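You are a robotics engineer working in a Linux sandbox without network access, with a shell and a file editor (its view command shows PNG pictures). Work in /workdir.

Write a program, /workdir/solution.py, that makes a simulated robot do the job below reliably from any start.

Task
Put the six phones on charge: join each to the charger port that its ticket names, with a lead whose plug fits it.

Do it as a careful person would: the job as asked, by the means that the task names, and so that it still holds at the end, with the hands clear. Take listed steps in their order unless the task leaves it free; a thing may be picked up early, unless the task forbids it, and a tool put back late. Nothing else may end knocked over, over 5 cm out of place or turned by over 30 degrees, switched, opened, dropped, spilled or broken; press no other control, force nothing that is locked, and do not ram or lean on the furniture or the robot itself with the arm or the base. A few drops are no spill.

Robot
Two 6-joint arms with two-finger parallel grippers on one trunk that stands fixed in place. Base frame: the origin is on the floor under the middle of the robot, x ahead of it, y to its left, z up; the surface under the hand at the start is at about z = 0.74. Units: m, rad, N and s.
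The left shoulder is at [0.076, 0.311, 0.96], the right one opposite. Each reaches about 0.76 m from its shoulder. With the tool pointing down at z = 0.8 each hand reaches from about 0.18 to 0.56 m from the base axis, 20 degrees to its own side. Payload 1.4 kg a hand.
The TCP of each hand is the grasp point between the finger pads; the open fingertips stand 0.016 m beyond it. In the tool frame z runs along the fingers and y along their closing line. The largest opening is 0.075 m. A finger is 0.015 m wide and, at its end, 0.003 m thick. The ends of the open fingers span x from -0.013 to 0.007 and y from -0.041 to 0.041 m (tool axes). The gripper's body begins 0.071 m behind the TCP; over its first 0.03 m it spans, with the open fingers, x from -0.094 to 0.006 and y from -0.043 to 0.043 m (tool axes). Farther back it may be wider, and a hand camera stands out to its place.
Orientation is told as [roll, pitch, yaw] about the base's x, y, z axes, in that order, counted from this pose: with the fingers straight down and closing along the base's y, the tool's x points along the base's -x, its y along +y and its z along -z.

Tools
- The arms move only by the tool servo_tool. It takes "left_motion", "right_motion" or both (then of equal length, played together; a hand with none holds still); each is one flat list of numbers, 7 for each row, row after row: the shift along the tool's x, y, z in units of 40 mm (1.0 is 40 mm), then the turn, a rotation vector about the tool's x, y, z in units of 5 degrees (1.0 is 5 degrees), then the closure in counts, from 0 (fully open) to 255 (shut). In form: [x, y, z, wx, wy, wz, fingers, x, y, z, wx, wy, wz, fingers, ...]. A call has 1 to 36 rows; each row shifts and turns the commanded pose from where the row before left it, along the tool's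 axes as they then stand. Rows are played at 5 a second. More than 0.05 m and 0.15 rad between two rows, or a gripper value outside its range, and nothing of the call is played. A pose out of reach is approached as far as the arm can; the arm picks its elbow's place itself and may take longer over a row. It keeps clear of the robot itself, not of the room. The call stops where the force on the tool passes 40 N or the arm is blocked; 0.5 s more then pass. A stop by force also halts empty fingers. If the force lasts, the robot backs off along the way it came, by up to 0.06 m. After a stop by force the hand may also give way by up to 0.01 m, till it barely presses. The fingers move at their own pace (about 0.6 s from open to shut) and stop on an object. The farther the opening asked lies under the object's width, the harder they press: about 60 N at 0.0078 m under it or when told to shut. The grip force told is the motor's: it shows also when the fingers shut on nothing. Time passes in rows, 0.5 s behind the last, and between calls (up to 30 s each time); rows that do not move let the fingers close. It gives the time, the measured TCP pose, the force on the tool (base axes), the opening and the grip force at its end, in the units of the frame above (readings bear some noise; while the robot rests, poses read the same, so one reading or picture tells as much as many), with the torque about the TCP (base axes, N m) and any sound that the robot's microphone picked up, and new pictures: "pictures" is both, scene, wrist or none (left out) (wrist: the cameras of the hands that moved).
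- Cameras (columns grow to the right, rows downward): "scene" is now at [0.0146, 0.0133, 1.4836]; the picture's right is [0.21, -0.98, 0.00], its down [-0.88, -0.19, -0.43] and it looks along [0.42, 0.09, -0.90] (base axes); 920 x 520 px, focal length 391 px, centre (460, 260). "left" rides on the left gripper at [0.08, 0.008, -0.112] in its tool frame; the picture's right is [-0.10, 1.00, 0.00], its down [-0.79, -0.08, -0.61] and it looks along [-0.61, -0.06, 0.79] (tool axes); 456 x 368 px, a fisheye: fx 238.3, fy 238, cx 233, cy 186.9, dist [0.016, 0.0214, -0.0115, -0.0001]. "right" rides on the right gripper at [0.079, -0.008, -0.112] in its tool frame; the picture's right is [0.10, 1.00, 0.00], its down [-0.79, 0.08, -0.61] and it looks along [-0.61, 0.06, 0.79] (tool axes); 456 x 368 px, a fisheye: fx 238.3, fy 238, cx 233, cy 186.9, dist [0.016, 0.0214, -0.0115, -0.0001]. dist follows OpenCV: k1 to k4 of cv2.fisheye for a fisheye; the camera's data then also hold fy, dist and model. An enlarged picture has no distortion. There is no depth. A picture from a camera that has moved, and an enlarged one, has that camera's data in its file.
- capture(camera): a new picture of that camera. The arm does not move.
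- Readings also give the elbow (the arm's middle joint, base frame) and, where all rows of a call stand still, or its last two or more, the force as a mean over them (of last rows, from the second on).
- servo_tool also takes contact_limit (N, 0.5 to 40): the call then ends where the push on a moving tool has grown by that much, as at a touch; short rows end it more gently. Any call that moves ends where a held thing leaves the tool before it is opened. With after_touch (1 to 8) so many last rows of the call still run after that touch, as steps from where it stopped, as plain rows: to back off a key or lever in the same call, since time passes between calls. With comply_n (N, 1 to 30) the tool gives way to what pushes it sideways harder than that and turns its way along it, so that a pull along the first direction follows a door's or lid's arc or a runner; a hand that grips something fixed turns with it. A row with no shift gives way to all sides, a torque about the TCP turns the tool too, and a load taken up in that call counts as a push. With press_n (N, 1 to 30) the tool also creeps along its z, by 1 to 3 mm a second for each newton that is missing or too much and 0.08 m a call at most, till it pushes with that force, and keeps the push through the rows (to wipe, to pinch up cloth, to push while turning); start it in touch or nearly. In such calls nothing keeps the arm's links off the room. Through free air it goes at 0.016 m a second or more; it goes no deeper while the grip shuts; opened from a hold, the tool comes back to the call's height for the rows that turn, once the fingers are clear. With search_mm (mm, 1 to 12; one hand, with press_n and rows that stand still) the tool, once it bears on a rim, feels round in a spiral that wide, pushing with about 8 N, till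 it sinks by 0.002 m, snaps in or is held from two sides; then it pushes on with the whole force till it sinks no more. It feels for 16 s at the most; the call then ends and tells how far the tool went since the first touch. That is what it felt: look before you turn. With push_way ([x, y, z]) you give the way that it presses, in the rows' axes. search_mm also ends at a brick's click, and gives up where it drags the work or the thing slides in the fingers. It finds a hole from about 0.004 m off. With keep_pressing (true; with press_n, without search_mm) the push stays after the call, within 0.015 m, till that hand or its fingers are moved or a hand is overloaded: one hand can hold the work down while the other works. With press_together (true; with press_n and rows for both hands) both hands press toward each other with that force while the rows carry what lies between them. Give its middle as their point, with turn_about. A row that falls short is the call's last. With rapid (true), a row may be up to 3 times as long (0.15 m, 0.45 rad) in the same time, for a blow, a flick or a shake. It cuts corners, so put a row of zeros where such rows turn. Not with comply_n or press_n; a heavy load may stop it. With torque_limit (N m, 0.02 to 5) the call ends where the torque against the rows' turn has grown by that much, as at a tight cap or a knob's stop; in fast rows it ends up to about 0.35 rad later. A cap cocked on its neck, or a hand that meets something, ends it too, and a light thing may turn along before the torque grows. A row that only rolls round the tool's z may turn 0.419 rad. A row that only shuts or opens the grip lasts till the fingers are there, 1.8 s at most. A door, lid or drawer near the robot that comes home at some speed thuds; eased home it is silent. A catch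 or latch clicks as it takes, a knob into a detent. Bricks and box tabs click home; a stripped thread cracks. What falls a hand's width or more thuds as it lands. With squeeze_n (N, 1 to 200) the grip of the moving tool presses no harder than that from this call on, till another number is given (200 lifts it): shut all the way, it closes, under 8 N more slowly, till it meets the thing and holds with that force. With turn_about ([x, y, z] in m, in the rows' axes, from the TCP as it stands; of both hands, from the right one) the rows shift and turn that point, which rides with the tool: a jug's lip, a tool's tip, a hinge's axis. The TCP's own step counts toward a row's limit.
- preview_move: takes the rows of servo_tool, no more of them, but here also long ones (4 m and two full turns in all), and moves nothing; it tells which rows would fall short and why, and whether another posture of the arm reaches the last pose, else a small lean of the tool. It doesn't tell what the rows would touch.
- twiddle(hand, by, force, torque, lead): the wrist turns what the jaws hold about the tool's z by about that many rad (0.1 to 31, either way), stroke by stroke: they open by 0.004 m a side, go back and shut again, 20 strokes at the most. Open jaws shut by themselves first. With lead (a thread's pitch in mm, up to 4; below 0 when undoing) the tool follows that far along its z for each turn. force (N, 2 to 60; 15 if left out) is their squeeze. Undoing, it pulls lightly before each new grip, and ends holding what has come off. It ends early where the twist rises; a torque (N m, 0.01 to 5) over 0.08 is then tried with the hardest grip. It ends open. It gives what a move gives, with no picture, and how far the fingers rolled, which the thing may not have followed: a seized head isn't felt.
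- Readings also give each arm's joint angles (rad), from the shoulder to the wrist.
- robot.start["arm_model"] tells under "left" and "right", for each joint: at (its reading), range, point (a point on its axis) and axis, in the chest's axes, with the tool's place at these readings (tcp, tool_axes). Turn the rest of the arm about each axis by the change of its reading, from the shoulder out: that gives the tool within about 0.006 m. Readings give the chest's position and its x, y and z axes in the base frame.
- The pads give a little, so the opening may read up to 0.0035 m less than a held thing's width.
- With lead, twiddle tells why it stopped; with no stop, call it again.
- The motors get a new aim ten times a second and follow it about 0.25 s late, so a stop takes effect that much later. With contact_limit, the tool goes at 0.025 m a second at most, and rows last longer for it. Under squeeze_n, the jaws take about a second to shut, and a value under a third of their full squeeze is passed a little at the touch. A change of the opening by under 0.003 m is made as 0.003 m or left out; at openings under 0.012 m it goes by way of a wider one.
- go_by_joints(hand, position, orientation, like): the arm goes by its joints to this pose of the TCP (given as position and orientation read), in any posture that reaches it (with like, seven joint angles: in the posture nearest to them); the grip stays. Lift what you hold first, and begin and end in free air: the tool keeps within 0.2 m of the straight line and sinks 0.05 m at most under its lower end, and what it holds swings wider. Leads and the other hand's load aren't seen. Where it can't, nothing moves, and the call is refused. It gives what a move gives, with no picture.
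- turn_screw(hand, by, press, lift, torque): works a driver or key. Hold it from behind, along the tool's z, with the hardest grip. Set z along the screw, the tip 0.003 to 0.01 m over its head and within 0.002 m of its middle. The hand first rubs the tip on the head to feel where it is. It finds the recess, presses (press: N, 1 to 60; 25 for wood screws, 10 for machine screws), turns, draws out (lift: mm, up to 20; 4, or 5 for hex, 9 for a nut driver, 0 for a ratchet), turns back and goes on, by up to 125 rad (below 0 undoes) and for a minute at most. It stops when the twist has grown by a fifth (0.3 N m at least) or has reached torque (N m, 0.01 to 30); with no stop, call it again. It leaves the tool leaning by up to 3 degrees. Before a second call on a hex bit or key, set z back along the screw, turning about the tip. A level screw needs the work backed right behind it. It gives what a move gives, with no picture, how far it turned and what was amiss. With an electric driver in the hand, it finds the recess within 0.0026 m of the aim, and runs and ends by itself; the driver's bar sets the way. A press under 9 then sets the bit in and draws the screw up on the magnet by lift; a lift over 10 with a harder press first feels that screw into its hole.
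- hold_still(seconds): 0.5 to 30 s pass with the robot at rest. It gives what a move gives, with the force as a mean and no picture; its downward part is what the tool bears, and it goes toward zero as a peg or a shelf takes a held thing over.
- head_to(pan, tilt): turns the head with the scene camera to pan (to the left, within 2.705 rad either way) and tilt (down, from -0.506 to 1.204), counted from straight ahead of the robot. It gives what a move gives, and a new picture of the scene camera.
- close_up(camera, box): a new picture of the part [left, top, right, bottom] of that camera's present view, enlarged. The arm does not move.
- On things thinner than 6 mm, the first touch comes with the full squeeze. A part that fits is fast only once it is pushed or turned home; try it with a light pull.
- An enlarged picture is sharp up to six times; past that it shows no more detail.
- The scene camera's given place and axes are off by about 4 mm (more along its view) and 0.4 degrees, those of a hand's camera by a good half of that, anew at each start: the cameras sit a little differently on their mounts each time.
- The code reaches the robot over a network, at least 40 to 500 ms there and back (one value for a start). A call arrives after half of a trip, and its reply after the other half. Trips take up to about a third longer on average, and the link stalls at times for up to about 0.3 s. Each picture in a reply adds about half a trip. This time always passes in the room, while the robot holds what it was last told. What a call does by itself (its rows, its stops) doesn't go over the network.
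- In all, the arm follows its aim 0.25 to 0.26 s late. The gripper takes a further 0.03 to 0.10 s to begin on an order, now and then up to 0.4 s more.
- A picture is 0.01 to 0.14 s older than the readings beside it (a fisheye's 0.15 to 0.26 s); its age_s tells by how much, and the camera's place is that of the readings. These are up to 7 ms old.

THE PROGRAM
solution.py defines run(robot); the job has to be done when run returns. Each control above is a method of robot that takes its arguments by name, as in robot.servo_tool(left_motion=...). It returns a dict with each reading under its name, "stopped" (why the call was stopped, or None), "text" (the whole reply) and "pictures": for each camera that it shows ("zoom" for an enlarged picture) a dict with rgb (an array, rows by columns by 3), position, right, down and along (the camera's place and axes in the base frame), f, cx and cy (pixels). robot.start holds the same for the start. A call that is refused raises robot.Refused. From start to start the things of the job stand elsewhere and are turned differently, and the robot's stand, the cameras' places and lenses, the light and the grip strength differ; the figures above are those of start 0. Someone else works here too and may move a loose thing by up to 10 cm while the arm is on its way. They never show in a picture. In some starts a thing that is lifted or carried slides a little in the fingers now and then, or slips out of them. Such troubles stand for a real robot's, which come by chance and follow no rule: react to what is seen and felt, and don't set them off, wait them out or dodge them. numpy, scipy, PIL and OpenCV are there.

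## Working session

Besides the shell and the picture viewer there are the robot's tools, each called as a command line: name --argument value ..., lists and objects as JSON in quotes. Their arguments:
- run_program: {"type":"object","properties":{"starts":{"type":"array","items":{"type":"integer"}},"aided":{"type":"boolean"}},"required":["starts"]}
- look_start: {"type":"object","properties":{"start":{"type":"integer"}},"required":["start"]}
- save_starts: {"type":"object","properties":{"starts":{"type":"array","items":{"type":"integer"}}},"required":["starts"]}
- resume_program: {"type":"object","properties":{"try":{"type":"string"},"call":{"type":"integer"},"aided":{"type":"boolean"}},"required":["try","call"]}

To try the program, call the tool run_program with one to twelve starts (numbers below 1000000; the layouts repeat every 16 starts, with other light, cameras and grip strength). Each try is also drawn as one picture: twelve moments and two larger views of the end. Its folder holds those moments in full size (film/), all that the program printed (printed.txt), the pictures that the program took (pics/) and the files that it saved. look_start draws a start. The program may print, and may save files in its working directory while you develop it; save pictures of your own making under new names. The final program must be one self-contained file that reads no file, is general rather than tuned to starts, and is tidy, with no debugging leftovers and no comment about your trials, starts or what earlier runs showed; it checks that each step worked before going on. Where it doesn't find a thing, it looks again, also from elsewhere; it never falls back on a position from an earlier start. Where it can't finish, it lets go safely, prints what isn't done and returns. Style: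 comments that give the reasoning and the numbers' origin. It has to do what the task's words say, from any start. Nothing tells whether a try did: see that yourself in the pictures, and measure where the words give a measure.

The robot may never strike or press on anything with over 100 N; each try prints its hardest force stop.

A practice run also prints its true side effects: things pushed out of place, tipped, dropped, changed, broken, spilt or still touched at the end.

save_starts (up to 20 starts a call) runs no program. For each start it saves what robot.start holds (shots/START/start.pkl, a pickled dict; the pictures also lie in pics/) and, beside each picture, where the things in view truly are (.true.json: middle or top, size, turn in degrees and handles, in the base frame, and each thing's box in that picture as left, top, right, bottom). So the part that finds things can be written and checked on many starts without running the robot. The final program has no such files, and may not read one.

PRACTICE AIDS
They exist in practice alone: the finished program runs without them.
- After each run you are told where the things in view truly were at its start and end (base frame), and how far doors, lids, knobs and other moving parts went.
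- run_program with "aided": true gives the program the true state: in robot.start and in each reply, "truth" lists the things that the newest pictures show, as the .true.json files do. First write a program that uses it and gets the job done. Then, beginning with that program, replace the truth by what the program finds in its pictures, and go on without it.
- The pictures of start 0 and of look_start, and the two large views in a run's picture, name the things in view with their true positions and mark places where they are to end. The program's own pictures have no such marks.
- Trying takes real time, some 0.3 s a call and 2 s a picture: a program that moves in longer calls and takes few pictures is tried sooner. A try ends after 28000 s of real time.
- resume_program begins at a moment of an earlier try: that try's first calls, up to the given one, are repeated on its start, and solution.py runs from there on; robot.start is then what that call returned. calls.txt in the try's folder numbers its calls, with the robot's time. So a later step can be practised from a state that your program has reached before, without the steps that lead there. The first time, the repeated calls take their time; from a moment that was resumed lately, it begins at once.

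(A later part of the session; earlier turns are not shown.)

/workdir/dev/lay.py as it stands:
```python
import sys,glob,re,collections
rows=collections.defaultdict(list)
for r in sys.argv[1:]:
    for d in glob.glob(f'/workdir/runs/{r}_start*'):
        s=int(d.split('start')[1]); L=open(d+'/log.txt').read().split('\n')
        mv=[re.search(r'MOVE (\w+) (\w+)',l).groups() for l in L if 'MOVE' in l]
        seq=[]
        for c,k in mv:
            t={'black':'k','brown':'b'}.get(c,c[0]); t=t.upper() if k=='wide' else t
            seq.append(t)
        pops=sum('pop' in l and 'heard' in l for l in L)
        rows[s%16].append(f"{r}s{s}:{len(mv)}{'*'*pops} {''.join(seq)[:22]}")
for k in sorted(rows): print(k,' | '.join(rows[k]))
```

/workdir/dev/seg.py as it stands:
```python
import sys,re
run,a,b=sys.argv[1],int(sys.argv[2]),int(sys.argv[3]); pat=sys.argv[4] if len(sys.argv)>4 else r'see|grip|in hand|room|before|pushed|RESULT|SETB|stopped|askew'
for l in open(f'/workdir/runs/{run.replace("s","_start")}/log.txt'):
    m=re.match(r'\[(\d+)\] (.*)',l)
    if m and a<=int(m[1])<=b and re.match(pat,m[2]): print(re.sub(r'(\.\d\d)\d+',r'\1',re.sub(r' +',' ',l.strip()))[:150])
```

run_program --starts '[320,321,323,324,326,327,329,330,332,333,334,335]'

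```text
start 320: the program ran to its end; ended at 894 s after 535 calls; force stops 0; side effects: none; picture: runs/061_start320/film.png
truly, at the start (base frame, m): white lead middle [0.346, -0.005, 0.742]; white wide plug middle [0.488, -0.021, 0.744], turned -105.0 degrees; white small plug middle [0.478, -0.062, 0.744], turned -105.0 degrees; black lead middle [0.37, 0.342, 0.742]; black wide plug middle [0.514, 0.342, 0.744], turned -98.0 degrees; black pin plug middle [0.511, 0.3, 0.744], turned -98.0 degrees; yellow lead middle [0.37, -0.192, 0.742]; yellow wide plug middle [0.514, -0.171, 0.744], turned -112.0 degrees; yellow small plug middle [0.499, -0.21, 0.744], turned -112.0 degrees; teal lead middle [0.333, 0.289, 0.743]; teal wide plug middle [0.468, 0.248, 0.744], turned -110.0 degrees; teal small plug middle [0.455, 0.208, 0.744], turned -117.0 degrees; pink lead middle [0.301, 0.136, 0.742]; pink wide plug middle [0.433, 0.081, 0.744], turned -121.0 degrees; pink small plug middle [0.412, 0.044, 0.744], turned -121.0 degrees; brown lead middle [0.275, -0.083, 0.742]
truly, at the end (base frame, m): white lead middle [0.407, -0.018, 0.749]; white wide plug middle [0.53, 0.105, 0.772], turned -90.0 degrees; white small plug middle [0.531, -0.146, 0.772], turned -90.0 degrees; black lead middle [0.425, 0.138, 0.752]; black wide plug middle [0.53, 0.003, 0.772], turned -91.0 degrees; black pin plug middle [0.535, 0.272, 0.772], turned -90.0 degrees; yellow lead middle [0.402, -0.152, 0.751]; yellow wide plug middle [0.53, -0.031, 0.772], turned -90.0 degrees; yellow small plug middle [0.531, -0.234, 0.772], turned -90.0 degrees; teal lead middle [0.43, 0.217, 0.754]; teal wide plug middle [0.53, 0.071, 0.772], turned -90.0 degrees; teal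 small plug middle [0.531, 0.36, 0.772], turned -90.0 degrees; pink lead middle [0.423, 0.059, 0.753]; pink wide plug middle [0.53, -0.065, 0.772], turned -90.0 degrees; pink small plug middle [0.532, 0.186, 0.771], turned -90.0 degrees; brown lead middle [0.43, -0.142, 0.754]
T 703

start 321: the program ran to its end; ended at 983 s after 554 calls; force stops 0; side effects: none; picture: runs/061_start321/film.png
truly, at the start (base frame, m): white lead middle [0.309, 0.044, 0.742]; white wide plug middle [0.45, 0.021, 0.744], turned -108.0 degrees; white small plug middle [0.438, -0.019, 0.744], turned -108.0 degrees; black lead middle [0.308, 0.218, 0.742]; black wide plug middle [0.422, 0.305, 0.745], turned -64.0 degrees; black pin plug middle [0.446, 0.27, 0.744], turned -62.0 degrees; yellow lead middle [0.32, -0.236, 0.743]; yellow wide plug middle [0.461, -0.241, 0.744], turned -98.0 degrees; yellow small plug middle [0.458, -0.283, 0.744], turned -100.0 degrees; teal lead middle [0.297, 0.246, 0.743]; teal wide plug middle [0.438, 0.21, 0.745], turned -115.0 degrees; teal small plug middle [0.417, 0.169, 0.744], turned -111.0 degrees; pink lead middle [0.365, 0.107, 0.743]; pink wide plug middle [0.494, 0.176, 0.744], turned -94.0 degrees; pink small plug middle [0.492, 0.134, 0.744], turned -94.0 degrees; brown lead middle [0.295, -0.193, 0.742]
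truly, at the end (base frame, m): white lead middle [0.406, -0.023, 0.751]; white wide plug middle [0.531, 0.105, 0.772], turned -90.0 degrees; white small plug middle [0.531, -0.146, 0.772], turned -90.0 degrees; black lead middle [0.427, 0.135, 0.755]; black wide plug middle [0.531, 0.003, 0.772], turned -90.0 degrees; black pin plug middle [0.535, 0.272, 0.772], turned -90.0 degrees; yellow lead middle [0.399, -0.13, 0.751]; yellow wide plug middle [0.531, -0.031, 0.772], turned -90.0 degrees; yellow small plug middle [0.531, -0.233, 0.772], turned -90.0 degrees; teal lead middle [0.429, 0.217, 0.753]; teal wide plug middle [0.531, 0.071, 0.772], turned -90.0 degrees; teal small plug middle [0.531, 0.36, 0.772], turned -89.0 degrees; pink lead middle [0.428, 0.056, 0.752]; pink wide plug middle [0.53, -0.065, 0.772], turned -90.0 degrees; pink small plug middle [0.531, 0.186, 0.771], turned -90.0 degrees; brown lead middle [0.429, -0.142, 0.756]
T 731

start 323: the program ran to its end; ended at 880 s after 568 calls; force stops 0; side effects: none; picture: runs/061_start323/film.png
truly, at the start (base frame, m): white lead middle [0.354, 0.02, 0.744]; white wide plug middle [0.498, -0.008, 0.744], turned -109.0 degrees; white small plug middle [0.477, -0.046, 0.744], turned -106.0 degrees; black lead middle [0.358, 0.369, 0.742]; black wide plug middle [0.498, 0.394, 0.744], turned -88.0 degrees; black pin plug middle [0.504, 0.352, 0.744], turned -88.0 degrees; yellow lead middle [0.301, -0.305, 0.742]; yellow wide plug middle [0.407, -0.209, 0.744], turned -56.0 degrees; yellow small plug middle [0.431, -0.244, 0.744], turned -56.0 degrees; teal lead middle [0.331, 0.234, 0.742]; teal wide plug middle [0.469, 0.198, 0.744], turned -113.0 degrees; teal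 small plug middle [0.453, 0.159, 0.744], turned -113.0 degrees; pink lead middle [0.296, 0.034, 0.743]; pink wide plug middle [0.428, 0.087, 0.744], turned -77.0 degrees; pink small plug middle [0.44, 0.049, 0.744], turned -76.0 degrees; brown lead middle [0.261, -0.032, 0.742]
truly, at the end (base frame, m): white lead middle [0.438, -0.015, 0.756]; white wide plug middle [0.531, 0.105, 0.772], turned -90.0 degrees; white small plug middle [0.531, -0.146, 0.772], turned -91.0 degrees; black lead middle [0.414, 0.153, 0.758]; black wide plug middle [0.531, 0.003, 0.772], turned -90.0 degrees; black pin plug middle [0.535, 0.272, 0.772], turned -90.0 degrees; yellow lead middle [0.398, -0.129, 0.755]; yellow wide plug middle [0.53, -0.031, 0.772], turned -90.0 degrees; yellow small plug middle [0.531, -0.234, 0.772], turned -90.0 degrees; teal lead middle [0.436, 0.215, 0.756]; teal wide plug middle [0.531, 0.071, 0.772], turned -90.0 degrees; teal small plug middle [0.531, 0.36, 0.772], turned -90.0 degrees; pink lead middle [0.438, 0.023, 0.759]; pink wide plug middle [0.53, -0.065, 0.772], turned -90.0 degrees; pink small plug middle [0.531, 0.185, 0.772], turned -88.0 degrees; brown lead middle [0.431, -0.138, 0.751]
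T 741

start 324: the program ran to its end; ended at 874 s after 557 calls; force stops 0; side effects: none; picture: runs/061_start324/film.png
truly, at the start (base frame, m): white lead middle [0.309, -0.064, 0.742]; white wide plug middle [0.451, -0.047, 0.744], turned -92.0 degrees; white small plug middle [0.45, -0.089, 0.744], turned -92.0 degrees; black lead middle [0.337, 0.281, 0.742]; black wide plug middle [0.479, 0.293, 0.744], turned -94.0 degrees; black pin plug middle [0.481, 0.25, 0.744], turned -94.0 degrees; yellow lead middle [0.315, -0.32, 0.742]; yellow wide plug middle [0.453, -0.284, 0.744], turned -84.0 degrees; yellow small plug middle [0.458, -0.326, 0.744], turned -84.0 degrees; teal lead middle [0.362, 0.137, 0.742]; teal wide plug middle [0.483, 0.213, 0.744], turned -66.0 degrees; teal small plug middle [0.501, 0.175, 0.744], turned -66.0 degrees; pink lead middle [0.294, 0.036, 0.742]; pink wide plug middle [0.434, 0.066, 0.744], turned -87.0 degrees; pink small plug middle [0.437, 0.024, 0.744], turned -87.0 degrees; brown lead middle [0.372, -0.169, 0.742]
truly, at the end (base frame, m): white lead middle [0.406, -0.018, 0.752]; white wide plug middle [0.531, 0.105, 0.772], turned -90.0 degrees; white small plug middle [0.531, -0.146, 0.772], turned -90.0 degrees; black lead middle [0.444, 0.142, 0.756]; black wide plug middle [0.531, 0.003, 0.772], turned -90.0 degrees; black pin plug middle [0.535, 0.272, 0.772], turned -90.0 degrees; yellow lead middle [0.399, -0.13, 0.753]; yellow wide plug middle [0.531, -0.031, 0.772], turned -90.0 degrees; yellow small plug middle [0.532, -0.234, 0.772], turned -90.0 degrees; teal lead middle [0.443, 0.21, 0.755]; teal wide plug middle [0.531, 0.071, 0.772], turned -90.0 degrees; teal small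 plug middle [0.532, 0.36, 0.772], turned -90.0 degrees; pink lead middle [0.424, 0.06, 0.752]; pink wide plug middle [0.53, -0.065, 0.772], turned -90.0 degrees; pink small plug middle [0.531, 0.186, 0.772], turned -90.0 degrees; brown lead middle [0.43, -0.142, 0.753]
T 711

start 326: the program ran to its end; ended at 2594 s after 1564 calls; force stops 0; side effects: none; picture: runs/061_start326/film.png
truly, at the start (base frame, m): white lead middle [0.354, -0.001, 0.743]; white wide plug middle [0.491, -0.037, 0.744], turned -112.0 degrees; white small plug middle [0.478, -0.077, 0.744], turned -113.0 degrees; black lead middle [0.359, 0.327, 0.742]; black wide plug middle [0.495, 0.371, 0.744], turned -80.0 degrees; black pin plug middle [0.507, 0.33, 0.744], turned -80.0 degrees; yellow lead middle [0.278, -0.307, 0.742]; yellow wide plug middle [0.396, -0.226, 0.744], turned -64.0 degrees; yellow small plug middle [0.415, -0.263, 0.744], turned -64.0 degrees; teal lead middle [0.362, 0.175, 0.742]; teal wide plug middle [0.488, 0.185, 0.744], turned -66.0 degrees; teal small plug middle [0.506, 0.147, 0.744], turned -67.0 degrees; pink lead middle [0.332, 0.044, 0.743]; pink wide plug middle [0.45, 0.126, 0.744], turned -66.0 degrees; pink small plug middle [0.468, 0.088, 0.744], turned -64.0 degrees; brown lead middle [0.324, -0.142, 0.742]
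truly, at the end (base frame, m): white lead middle [0.436, -0.013, 0.753]; white wide plug middle [0.531, 0.105, 0.772], turned -90.0 degrees; white small plug middle [0.532, -0.146, 0.772], turned -90.0 degrees; black lead middle [0.43, 0.138, 0.753]; black wide plug middle [0.53, 0.003, 0.772], turned -90.0 degrees; black pin plug middle [0.535, 0.272, 0.772], turned -90.0 degrees; yellow lead middle [0.399, -0.134, 0.751]; yellow wide plug middle [0.53, -0.031, 0.772], turned -90.0 degrees; yellow small plug middle [0.531, -0.234, 0.772], turned -90.0 degrees; teal lead middle [0.471, 0.205, 0.763]; teal wide plug middle [0.531, 0.071, 0.772], turned -90.0 degrees; teal small plug middle [0.531, 0.359, 0.772], turned -88.0 degrees; pink lead middle [0.428, 0.035, 0.757]; pink wide plug middle [0.422, -0.11, 0.748], turned 70.0 degrees; pink small plug middle [0.531, 0.185, 0.772], turned -88.0 degrees; brown lead middle [0.43, -0.142, 0.753]
Not done: phone 3 from the left is not joined to charger port 6 (the pink wide plug is on its side or has slipped).
T 1875

start 327: the program ran to its end; ended at 871 s after 493 calls; force stops 0; side effects: none; picture: runs/061_start327/film.png
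truly, at the start (base frame, m): white lead middle [0.324, 0.064, 0.744]; white wide plug middle [0.455, 0.006, 0.744], turned -122.0 degrees; white small plug middle [0.433, -0.029, 0.744], turned -123.0 degrees; black lead middle [0.297, 0.249, 0.742]; black wide plug middle [0.414, 0.332, 0.744], turned -63.0 degrees; black pin plug middle [0.437, 0.297, 0.744], turned -63.0 degrees; yellow lead middle [0.317, -0.173, 0.743]; yellow wide plug middle [0.458, -0.207, 0.744], turned -112.0 degrees; yellow small plug middle [0.437, -0.247, 0.744], turned -108.0 degrees; teal lead middle [0.367, 0.109, 0.743]; teal wide plug middle [0.487, 0.187, 0.744], turned -67.0 degrees; teal small plug middle [0.505, 0.15, 0.744], turned -67.0 degrees; pink lead middle [0.311, 0.1, 0.745]; pink wide plug middle [0.447, 0.146, 0.744], turned -79.0 degrees; pink small plug middle [0.454, 0.104, 0.744], turned -78.0 degrees; brown lead middle [0.304, -0.196, 0.743]
truly, at the end (base frame, m): white lead middle [0.421, 0.019, 0.751]; white wide plug middle [0.531, 0.105, 0.772], turned -90.0 degrees; white small plug middle [0.531, -0.146, 0.772], turned -90.0 degrees; black lead middle [0.426, 0.14, 0.754]; black wide plug middle [0.53, 0.003, 0.772], turned -90.0 degrees; black pin plug middle [0.535, 0.272, 0.772], turned -90.0 degrees; yellow lead middle [0.399, -0.135, 0.751]; yellow wide plug middle [0.53, -0.031, 0.772], turned -90.0 degrees; yellow small plug middle [0.531, -0.234, 0.772], turned -90.0 degrees; teal lead middle [0.444, 0.195, 0.758]; teal wide plug middle [0.53, 0.071, 0.772], turned -90.0 degrees; teal small plug middle [0.531, 0.359, 0.772], turned -89.0 degrees; pink lead middle [0.42, 0.061, 0.756]; pink wide plug middle [0.53, -0.065, 0.772], turned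 -90.0 degrees; pink small plug middle [0.531, 0.186, 0.772], turned -90.0 degrees; brown lead middle [0.429, -0.143, 0.754]
T 668

start 329: the program ran to its end; ended at 896 s after 643 calls; force stops 1, the hardest at 40 N; side effects: none; picture: runs/061_start329/film.png
truly, at the start (base frame, m): white lead middle [0.313, -0.098, 0.743]; white wide plug middle [0.433, -0.012, 0.744], turned -61.0 degrees; white small plug middle [0.448, -0.06, 0.744], turned -63.0 degrees; black lead middle [0.365, 0.314, 0.742]; black wide plug middle [0.492, 0.289, 0.744], turned -89.0 degrees; black pin plug middle [0.498, 0.247, 0.744], turned -89.0 degrees; yellow lead middle [0.369, -0.37, 0.742]; yellow wide plug middle [0.486, -0.287, 0.744], turned -63.0 degrees; yellow small plug middle [0.505, -0.325, 0.744], turned -63.0 degrees; teal lead middle [0.301, 0.261, 0.742]; teal wide plug middle [0.443, 0.248, 0.744], turned -104.0 degrees; teal small plug middle [0.434, 0.207, 0.744], turned -104.0 degrees; pink lead middle [0.345, 0.031, 0.742]; pink wide plug middle [0.454, 0.122, 0.744], turned -59.0 degrees; pink small plug middle [0.478, 0.087, 0.744], turned -59.0 degrees; brown lead middle [0.339, -0.085, 0.743]
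truly, at the end (base frame, m): white lead middle [0.427, -0.054, 0.763]; white wide plug middle [0.53, 0.105, 0.772], turned -90.0 degrees; white small plug middle [0.531, -0.146, 0.772], turned -90.0 degrees; black lead middle [0.439, 0.141, 0.753]; black wide plug middle [0.53, 0.003, 0.772], turned -90.0 degrees; black pin plug middle [0.535, 0.271, 0.772], turned -89.0 degrees; yellow lead middle [0.417, -0.144, 0.764]; yellow wide plug middle [0.531, -0.031, 0.772], turned -90.0 degrees; yellow small plug middle [0.531, -0.234, 0.772], turned -90.0 degrees; teal lead middle [0.432, 0.216, 0.754]; teal wide plug middle [0.531, 0.071, 0.772], turned -90.0 degrees; teal small plug middle [0.532, 0.36, 0.772], turned -90.0 degrees; pink lead middle [0.424, 0.061, 0.751]; pink wide plug middle [0.53, -0.065, 0.772], turned -90.0 degrees; pink small plug middle [0.531, 0.185, 0.772], turned -90.0 degrees; brown lead middle [0.444, -0.135, 0.766]
T 760

start 330: the program ran to its end; ended at 901 s after 594 calls; force stops 0; side effects: none; picture: runs/061_start330/film.png
truly, at the start (base frame, m): white lead middle [0.346, 0.031, 0.743]; white wide plug middle [0.493, 0.008, 0.744], turned -97.0 degrees; white small plug middle [0.471, -0.022, 0.744], turned -103.0 degrees; black lead middle [0.35, 0.378, 0.742]; black wide plug middle [0.482, 0.322, 0.744], turned -121.0 degrees; black pin plug middle [0.464, 0.284, 0.744], turned -121.0 degrees; yellow lead middle [0.373, -0.31, 0.742]; yellow wide plug middle [0.505, -0.253, 0.744], turned -75.0 degrees; yellow small plug middle [0.516, -0.294, 0.744], turned -75.0 degrees; teal lead middle [0.278, 0.238, 0.742]; teal wide plug middle [0.412, 0.188, 0.744], turned -119.0 degrees; teal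 small plug middle [0.392, 0.151, 0.744], turned -119.0 degrees; pink lead middle [0.354, 0.07, 0.743]; pink wide plug middle [0.495, 0.093, 0.744], turned -89.0 degrees; pink small plug middle [0.497, 0.052, 0.744], turned -92.0 degrees; brown lead middle [0.356, -0.227, 0.742]
truly, at the end (base frame, m): white lead middle [0.415, 0.002, 0.75]; white wide plug middle [0.53, 0.105, 0.772], turned -91.0 degrees; white small plug middle [0.531, -0.146, 0.772], turned -91.0 degrees; black lead middle [0.437, 0.138, 0.755]; black wide plug middle [0.531, 0.003, 0.772], turned -90.0 degrees; black pin plug middle [0.535, 0.272, 0.772], turned -90.0 degrees; yellow lead middle [0.401, -0.146, 0.75]; yellow wide plug middle [0.531, -0.031, 0.772], turned -90.0 degrees; yellow small plug middle [0.531, -0.234, 0.772], turned -90.0 degrees; teal lead middle [0.426, 0.207, 0.752]; teal wide plug middle [0.531, 0.071, 0.772], turned -90.0 degrees; teal small plug middle [0.532, 0.359, 0.772], turned -89.0 degrees; pink lead middle [0.432, 0.064, 0.75]; pink wide plug middle [0.53, -0.065, 0.772], turned -90.0 degrees; pink small plug middle [0.532, 0.186, 0.771], turned -91.0 degrees; brown lead middle [0.433, -0.141, 0.755]
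T 792

start 332: the program ran to its end; ended at 1085 s after 606 calls; force stops 0; side effects: none; picture: runs/061_start332/film.png
truly, at the start (base frame, m): white lead middle [0.379, -0.156, 0.743]; white wide plug middle [0.505, -0.099, 0.744], turned -72.0 degrees; white small plug middle [0.519, -0.139, 0.744], turned -72.0 degrees; black lead middle [0.33, 0.277, 0.742]; black wide plug middle [0.461, 0.33, 0.744], turned -77.0 degrees; black pin plug middle [0.478, 0.292, 0.744], turned -76.0 degrees; yellow lead middle [0.368, -0.276, 0.742]; yellow wide plug middle [0.487, -0.196, 0.744], turned -65.0 degrees; yellow small plug middle [0.506, -0.234, 0.744], turned -65.0 degrees; teal lead middle [0.335, 0.224, 0.743]; teal wide plug middle [0.477, 0.209, 0.744], turned -104.0 degrees; teal small plug middle [0.468, 0.168, 0.744], turned -105.0 degrees; pink lead middle [0.344, 0.103, 0.742]; pink wide plug middle [0.486, 0.116, 0.744], turned -93.0 degrees; pink small plug middle [0.485, 0.074, 0.744], turned -93.0 degrees; brown lead middle [0.293, -0.069, 0.742]
truly, at the end (base frame, m): white lead middle [0.406, -0.016, 0.753]; white wide plug middle [0.531, 0.105, 0.772], turned -90.0 degrees; white small plug middle [0.531, -0.146, 0.772], turned -91.0 degrees; black lead middle [0.42, 0.151, 0.76]; black wide plug middle [0.53, 0.003, 0.772], turned -91.0 degrees; black pin plug middle [0.535, 0.272, 0.772], turned -90.0 degrees; yellow lead middle [0.399, -0.132, 0.752]; yellow wide plug middle [0.531, -0.031, 0.772], turned -90.0 degrees; yellow small plug middle [0.531, -0.234, 0.772], turned -90.0 degrees; teal lead middle [0.434, 0.216, 0.754]; teal wide plug middle [0.53, 0.071, 0.772], turned -90.0 degrees; teal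 small plug middle [0.531, 0.359, 0.772], turned -90.0 degrees; pink lead middle [0.423, 0.06, 0.751]; pink wide plug middle [0.53, -0.065, 0.772], turned -91.0 degrees; pink small plug middle [0.531, 0.186, 0.772], turned -90.0 degrees; brown lead middle [0.429, -0.143, 0.755]
T 818

start 333: the program ran to its end; ended at 929 s after 507 calls; force stops 0; side effects: none; picture: runs/061_start333/film.png
truly, at the start (base frame, m): white lead middle [0.296, -0.05, 0.742]; white wide plug middle [0.435, -0.016, 0.744], turned -85.0 degrees; white small plug middle [0.439, -0.058, 0.744], turned -85.0 degrees; black lead middle [0.276, 0.336, 0.742]; black wide plug middle [0.409, 0.284, 0.744], turned -120.0 degrees; black pin plug middle [0.392, 0.245, 0.744], turned -120.0 degrees; yellow lead middle [0.376, -0.353, 0.742]; yellow wide plug middle [0.502, -0.285, 0.744], turned -71.0 degrees; yellow small plug middle [0.517, -0.325, 0.744], turned -71.0 degrees; teal lead middle [0.377, 0.2, 0.742]; teal wide plug middle [0.512, 0.248, 0.744], turned -79.0 degrees; teal small plug middle [0.52, 0.206, 0.744], turned -79.0 degrees; pink lead middle [0.319, 0.078, 0.742]; pink wide plug middle [0.462, 0.069, 0.744], turned -102.0 degrees; pink small plug middle [0.454, 0.028, 0.744], turned -102.0 degrees; brown lead middle [0.388, -0.228, 0.742]
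truly, at the end (base frame, m): white lead middle [0.406, -0.019, 0.752]; white wide plug middle [0.531, 0.105, 0.772], turned -90.0 degrees; white small plug middle [0.531, -0.146, 0.772], turned -90.0 degrees; black lead middle [0.426, 0.135, 0.755]; black wide plug middle [0.531, 0.003, 0.772], turned -90.0 degrees; black pin plug middle [0.535, 0.272, 0.772], turned -90.0 degrees; yellow lead middle [0.423, -0.141, 0.755]; yellow wide plug middle [0.531, -0.031, 0.772], turned -90.0 degrees; yellow small plug middle [0.532, -0.234, 0.772], turned -90.0 degrees; teal lead middle [0.434, 0.214, 0.753]; teal wide plug middle [0.531, 0.071, 0.772], turned -90.0 degrees; teal small plug middle [0.531, 0.36, 0.772], turned -90.0 degrees; pink lead middle [0.425, 0.059, 0.75]; pink wide plug middle [0.53, -0.065, 0.772], turned -90.0 degrees; pink small plug middle [0.532, 0.186, 0.772], turned -90.0 degrees; brown lead middle [0.431, -0.14, 0.756]
T 666

start 334: the program ran to its end; ended at 980 s after 557 calls; force stops 0; side effects: none; picture: runs/061_start334/film.png
truly, at the start (base frame, m): white lead middle [0.277, -0.007, 0.742]; white wide plug middle [0.417, 0.018, 0.744], turned -88.0 degrees; white small plug middle [0.42, -0.024, 0.744], turned -88.0 degrees; black lead middle [0.276, 0.271, 0.743]; black wide plug middle [0.409, 0.336, 0.744], turned -76.0 degrees; black pin plug middle [0.415, 0.294, 0.744], turned -70.0 degrees; yellow lead middle [0.328, -0.378, 0.742]; yellow wide plug middle [0.428, -0.276, 0.744], turned -53.0 degrees; yellow small plug middle [0.454, -0.309, 0.744], turned -53.0 degrees; teal lead middle [0.31, 0.264, 0.743]; teal wide plug middle [0.435, 0.197, 0.744], turned -123.0 degrees; teal small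 plug middle [0.411, 0.162, 0.744], turned -128.0 degrees; pink lead middle [0.361, 0.067, 0.742]; pink wide plug middle [0.5, 0.038, 0.744], turned -110.0 degrees; pink small plug middle [0.486, -0.002, 0.744], turned -110.0 degrees; brown lead middle [0.312, -0.179, 0.742]
truly, at the end (base frame, m): white lead middle [0.405, -0.022, 0.752]; white wide plug middle [0.531, 0.105, 0.772], turned -90.0 degrees; white small plug middle [0.531, -0.146, 0.772], turned -90.0 degrees; black lead middle [0.455, 0.136, 0.764]; black wide plug middle [0.53, 0.003, 0.772], turned -91.0 degrees; black pin plug middle [0.535, 0.272, 0.772], turned -90.0 degrees; yellow lead middle [0.4, -0.137, 0.751]; yellow wide plug middle [0.531, -0.031, 0.772], turned -90.0 degrees; yellow small plug middle [0.531, -0.234, 0.772], turned -90.0 degrees; teal lead middle [0.465, 0.192, 0.762]; teal wide plug middle [0.53, 0.071, 0.772], turned -90.0 degrees; teal small plug middle [0.531, 0.359, 0.772], turned -88.0 degrees; pink lead middle [0.424, 0.064, 0.752]; pink wide plug middle [0.53, -0.065, 0.772], turned -91.0 degrees; pink small plug middle [0.532, 0.185, 0.772], turned -90.0 degrees; brown lead middle [0.429, -0.141, 0.754]
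T 738

start 335: the program ran to its end; ended at 671 s after 495 calls; force stops 0; side effects: none; picture: runs/061_start335/film.png
truly, at the start (base frame, m): white lead middle [0.301, 0.007, 0.743]; white wide plug middle [0.446, 0.004, 0.744], turned -97.0 degrees; white small plug middle [0.435, -0.032, 0.744], turned -90.0 degrees; black lead middle [0.355, 0.33, 0.742]; black wide plug middle [0.498, 0.341, 0.744], turned -94.0 degrees; black pin plug middle [0.499, 0.298, 0.744], turned -94.0 degrees; yellow lead middle [0.295, -0.348, 0.742]; yellow wide plug middle [0.401, -0.251, 0.744], turned -56.0 degrees; yellow small plug middle [0.425, -0.286, 0.744], turned -56.0 degrees; teal lead middle [0.313, 0.243, 0.742]; teal wide plug middle [0.456, 0.228, 0.744], turned -104.0 degrees; teal small plug middle [0.446, 0.187, 0.744], turned -105.0 degrees; pink lead middle [0.312, 0.041, 0.742]; pink wide plug middle [0.445, 0.104, 0.744], turned -67.0 degrees; pink small plug middle [0.45, 0.06, 0.744], turned -69.0 degrees; brown lead middle [0.308, -0.181, 0.742]
truly, at the end (base frame, m): white lead middle [0.407, -0.008, 0.75]; white wide plug middle [0.531, 0.105, 0.772], turned -90.0 degrees; white small plug middle [0.531, -0.146, 0.772], turned -90.0 degrees; black lead middle [0.426, 0.136, 0.754]; black wide plug middle [0.53, 0.003, 0.772], turned -91.0 degrees; black pin plug middle [0.535, 0.271, 0.772], turned -89.0 degrees; yellow lead middle [0.399, -0.13, 0.752]; yellow wide plug middle [0.53, -0.031, 0.772], turned -90.0 degrees; yellow small plug middle [0.531, -0.234, 0.771], turned -90.0 degrees; teal lead middle [0.431, 0.216, 0.754]; teal wide plug middle [0.53, 0.071, 0.771], turned -90.0 degrees; teal small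 plug middle [0.531, 0.36, 0.772], turned -90.0 degrees; pink lead middle [0.426, 0.061, 0.754]; pink wide plug middle [0.53, -0.065, 0.772], turned -90.0 degrees; pink small plug middle [0.532, 0.186, 0.772], turned -90.0 degrees; brown lead middle [0.43, -0.142, 0.753]
T 579
```

```bash
cd /workdir; python3 dev/lay.py 061; grep -H SETBACK runs/061*/log.txt | sed 's#runs/061_start##; s#/log.txt:# #' | cut -c1-120
```

```text
0 061s320:13 WBYywbPpKTtTk
1 061s321:15 wWPptTBYybKKKKk
3 061s323:13 pWBbwPktTKYyy
4 061s324:14 tTPpWBwYbyKkkK
6 061s326:45 pWBwYybTTktKKtPKPPPPPP
7 061s327:12 WwBYybkTPtpK
9 061s329:19 ybwpWBBWBPYKktttttT
10 061s330:16* wpPWKkYybBtKTTTK
12 061s332:15 PtpTWWwybYBBBkK
13 061s333:12 PtpTWBybwYKk
14 061s334:15 tPTpwWWWByYbKKk
15 061s335:12 PWpwBbKkYytT
321 [430] SETBACK the fingers did not close on one cord
321 [470] SETBACK the black wide plug is on its side or has slipped
323 [518] SETBACK the yellow small plug does not go into phone 5 from the left
324 [445] SETBACK the black wide plug sits badly in the fingers
326 [411] SETBACK the teal small plug sits badly in the fingers
326 [431] SETBACK the fingers closed on something else than the black wide plug
326 [534] SETBACK the pink wide plug sits badly in the fingers
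326 [588] SETBACK the pink wide plug is not where it was seen
326 [613] SETBACK the pink wide plug is on its side or has slipped
326 [640] SETBACK the pink wide plug is on its side or has slipped
326 [683] SETBACK the pink wide plug is on its side or has slipped
326 [726] SETBACK the pink wide plug is on its side or has slipped
326 [773] SETBACK the pink wide plug is on its side or has slipped
326 [825] SETBACK the pink wide plug is on its side or has slipped
326 [870] SETBACK the pink wide plug is on its side or has slipped
326 [907] SETBACK the fingers did not close on one cord
326 [948] SETBACK the pink wide plug is on its side or has slipped
326 [993] SETBACK the pink wide plug is on its side or has slipped
326 [1043] SETBACK the pink wide plug is on its side or has slipped
326 [1087] SETBACK the pink wide plug is on its side or has slipped
326 [1115] SETBACK the fingers did not close on one cord
326 [1154] SETBACK the pink wide plug is on its side or has slipped
326 [1199] SETBACK the pink wide plug is on its side or has slipped
326 [1267] SETBACK the pink wide plug is on its side or has slipped
326 [1311] SETBACK the pink wide plug is on its side or has slipped
326 [1389] SETBACK the pink wide plug is on its side or has slipped
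326 [1432] SETBACK the pink wide plug is on its side or has slipped
326 [1469] SETBACK the fingers did not close on one cord
326 [1509] SETBACK the pink wide plug is on its side or has slipped
326 [1553] SETBACK the pink wide plug is on its side or has slipped
329 [218] SETBACK the white wide plug sits badly in the fingers
329 [237] SETBACK the fingers did not close on one cord
329 [496] SETBACK the fingers closed on something else than the teal small plug
329 [516] SETBACK the fingers closed on something else than the teal small plug
329 [544] SETBACK the fingers closed on something else than the teal small plug
330 [493] SETBACK the teal wide plug is not where it was seen
332 [458] SETBACK the arm was held back
334 [258] SETBACK a cord is caught on the white wide plug
```

```bash
cd /workdir && python3 dev/series.py 061s326 7 31 4 -250 330; python3 dev/seg.py 061s326 490 830 'MOVE|see |grip|NOTE|in hand|SETBACK|room' | cut -c1-150
```

```text
[515] MOVE pink wide plug [-70. 120.] 8 charger port 6 ['l'] q1.33 land 9 slide 0 room 7
[519] see pink wide plug share 0.90 [-3. 0.11 -4.48 -0.74 14.28 -0.54] first 0.90
[521] see pink wide plug share 0.93 [ 0.53 1.07 -0.77 -0.17 2.04 -0.4 ] first 0.93
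[524] see pink wide plug share 0.89 [ 1.43 -2.44 0.67 -0.15 -1.69 0.13] first 0.89
[527] grip 14.8 55.8
[528] in hand share 0.82 [ -0.68 0.09 1.05 -0.64 -14.03 0.04] first 0.46
[530] in hand share 0.96 [ 1.77 0.09 -1.09 -0.06 -0.7 0.41] first 0.96
[534] in hand share 0.96 [ 1.67 0.08 -1.03 -0.05 -0.64 0.33] first 0.96
[534] room 3.07 tilt 21.14 roll 0.58
[534] SETBACK the pink wide plug sits badly in the fingers
[545] MOVE black wide plug [-128. 370.] 6 charger port 4 ['l'] q1.42 land 0 slide 0 room 7
[549] see black wide plug share 0.88 [ 1.07 0.98 -0.7 -0.41 -2.54 -0.39] first 0.88
[551] see black wide plug share 0.79 [-0.08 -0.07 -0.68 0.41 0.34 0.17] first 0.79
[555] grip 14.8 56.5
[556] in hand share 0.75 [ 1. 0.05 -0.59 -0.42 0.44 -0.55] first 0.75
[558] in hand share 0.81 [ 1.03 -0.06 -0.51 0.14 0.8 0.43] first 0.81
[562] in hand share 0.92 [ 0.11 0.02 -0.14 0.07 1.3 0.56] first 0.92
[562] room 14.54 tilt 29.83 roll 0.40
[579] MOVE pink wide plug [-153. -64.] -29 charger port 6 ['l', 'r'] q1.34 land -30 slide 20 room 0
[583] see pink wide plug share 0.88 [-0.61 -0.65 0.79 34.55 -0.2 0.13] first 0.58
[585] see pink wide plug share 1.00 [-0.21 -0.01 0.03 -0.19 -0.08 0.18] first 1.00
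[588] see pink wide plug share 0.20 [ 2.84 -2.8 1.39 -0.38 0.48 -2.49] first 0.20
[588] SETBACK the pink wide plug is not where it was seen
[595] MOVE pink wide plug [-138. -75.] -37 charger port 6 ['l', 'r'] q1.22 land -3 slide 21 room 4
[599] see pink wide plug share 0.87 [-1.72 -0.29 1.15 28.28 0.93 0.01] first 0.63
[601] see pink wide plug share 0.94 [-0.46 -0.28 -0.3 0.22 -0.12 0.24] first 0.94
[604] see pink wide plug share 0.92 [ 1.28 -0.14 0.4 0.08 0.08 -0.26] first 0.92
[607] grip 12.8 55.7
[608] in hand share 0.73 [ 1.9 -0.27 0.84 37.79 -0.17 0.36] first 0.18
[610] in hand share 0.88 [-0.75 0.03 0.38 3.53 -0.72 -0.11] first 0.88
[613] SETBACK the pink wide plug is on its side or has slipped
[624] MOVE pink wide plug [-119. -134.] -42 charger port 6 ['l', 'r'] q1.32 land 0 slide 0 room 7
[628] see pink wide plug share 0.88 [-1.18 -0.38 0.89 39.01 -0.11 0.08] first 0.59
[630] see pink wide plug share 0.99 [-0.56 -0.02 -0.33 0.13 0.16 -0.02] first 0.99
[634] grip 12.8 54.5
[635] in hand share 0.85 [ 3.59 -0.2 0.78 42.67 -1.01 0.48] first 0.21
[637] in hand share 0.96 [-1.67 0.18 0.42 1.91 0.31 -0.87] first 0.96
[640] SETBACK the pink wide plug is on its side or has slipped
[651] MOVE pink wide plug [-160. -72.] -53 charger port 6 ['l', 'r'] q1.21 land 0 slide 12 room 7
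[651] NOTE tow left [-173. -50.] [-28. 35.] 10
[658] NOTE tow grip 2.9 8.2
[667] MOVE pink wide plug [-197. -42.] -94 charger port 6 ['l'] q1.49 land 0 slide 0 room 7
[671] see pink wide plug share 0.88 [ 1.36 0.12 1.78 47.32 1.51 0.3 ] first 0.34
[673] see pink wide plug share 1.00 [-0.79 -0.89 -0.33 -0.01 0.19 0.08] first 1.00
[677] grip 12.4 55.7
[678] in hand share 0.86 [ 2.47 -0.24 1.51 46.8 -0.71 0.28] first 0.10
[680] in hand share 0.98 [-0.74 0.18 0.17 1.32 0.23 -0.79] first 0.98
[683] SETBACK the pink wide plug is on its side or has slipped
[694] MOVE pink wide plug [-123. -114.] -23 charger port 6 ['l', 'r'] q1.27 land 0 slide 7 room 7
[694] NOTE tow right [-149. -100.] [-33. 73.] 4 DANGLE
[701] NOTE tow grip 2.9 9.9
[710] MOVE pink wide plug [-180. -54.] -78 charger port 6 ['l'] q1.48 land 0 slide 0 room 7
[714] see pink wide plug share 0.88 [-0.39 -1.04 2.77 59.72 3.26 -0.48] first 0.20
[716] see pink wide plug share 1.00 [ 0.05 -0.21 -0.25 0.11 -0.26 0.44] first 1.00
[720] grip 11.9 55.9
[721] in hand share 0.72 [ 4.78 -0.47 1.51 54.11 -1.13 0.68] first 0.17
[723] in hand share 0.78 [ 0.98 0.02 -0.15 2.52 -0.95 -0.49] first 0.78
[726] SETBACK the pink wide plug is on its side or has slipped
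[746] NOTE again right (array([-115., -124.]), -32, 0.88) (array([-115., -118.]), -31, 0.91)
[755] NOTE again left (array([-115., -124.]), -32, 0.88) (array([-115., -118.]), -31, 0.91) (array([-127., -110.]), 132, 0.73)
[755] MOVE pink wide plug [-115. -118.] -31 charger port 6 ['l', 'r'] q0.91 land -9 slide 12 room 6
[759] see pink wide plug share 0.88 [-1.16 -2.71 2.94 86.11 0.36 -0.66] first 0.34
[761] see pink wide plug share 0.99 [ 0.31 0.04 0.7 0.03 -0.11 -0.01] first 0.99
[764] see pink wide plug share 0.98 [ 0.81 -0.51 -0.01 -0.01 -0.03 0.32] first 0.98
[767] grip 8.1 36.9
[768] in hand share 0.11 [-0.04 0. -5.31 0.21 21.29 -0.04] first 0.01
[770] in hand share 0.27 [ 0. 0. -0.03 0.32 2.45 -0. ] first 0.27
[773] SETBACK the pink wide plug is on its side or has slipped
[793] NOTE again right (array([-172., -67.]), -51, 0.93) (array([-171., -64.]), -49, 1.43)
[793] MOVE pink wide plug [-171. -64.] -49 charger port 6 ['l', 'r'] q1.43 land 0 slide 13 room 7
[793] NOTE tow left [-185. -42.] [-25. 37.] 7 DANGLE
[800] NOTE tow grip 2.9 7.7
[809] MOVE pink wide plug [-205. -31.] -95 charger port 6 ['l'] q1.04 land 0 slide 16 room 7
[813] see pink wide plug share 0.88 [ 1.11 1.26 3.72 83.68 0.28 -0.19] first 0.30
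[815] see pink wide plug share 1.00 [-0.87 -0.95 -0.83 0.81 0.07 0.25] first 1.00
[819] grip 8.1 35.4
[820] in hand share 0.20 [-1.14 -0. -6.4 -0.13 24.83 0.02] first 0.09
[822] in hand share 0.34 [-0. 0. -0.11 -0.45 0.47 0. ] first 0.34
[825] SETBACK the pink wide plug is on its side or has slipped
```

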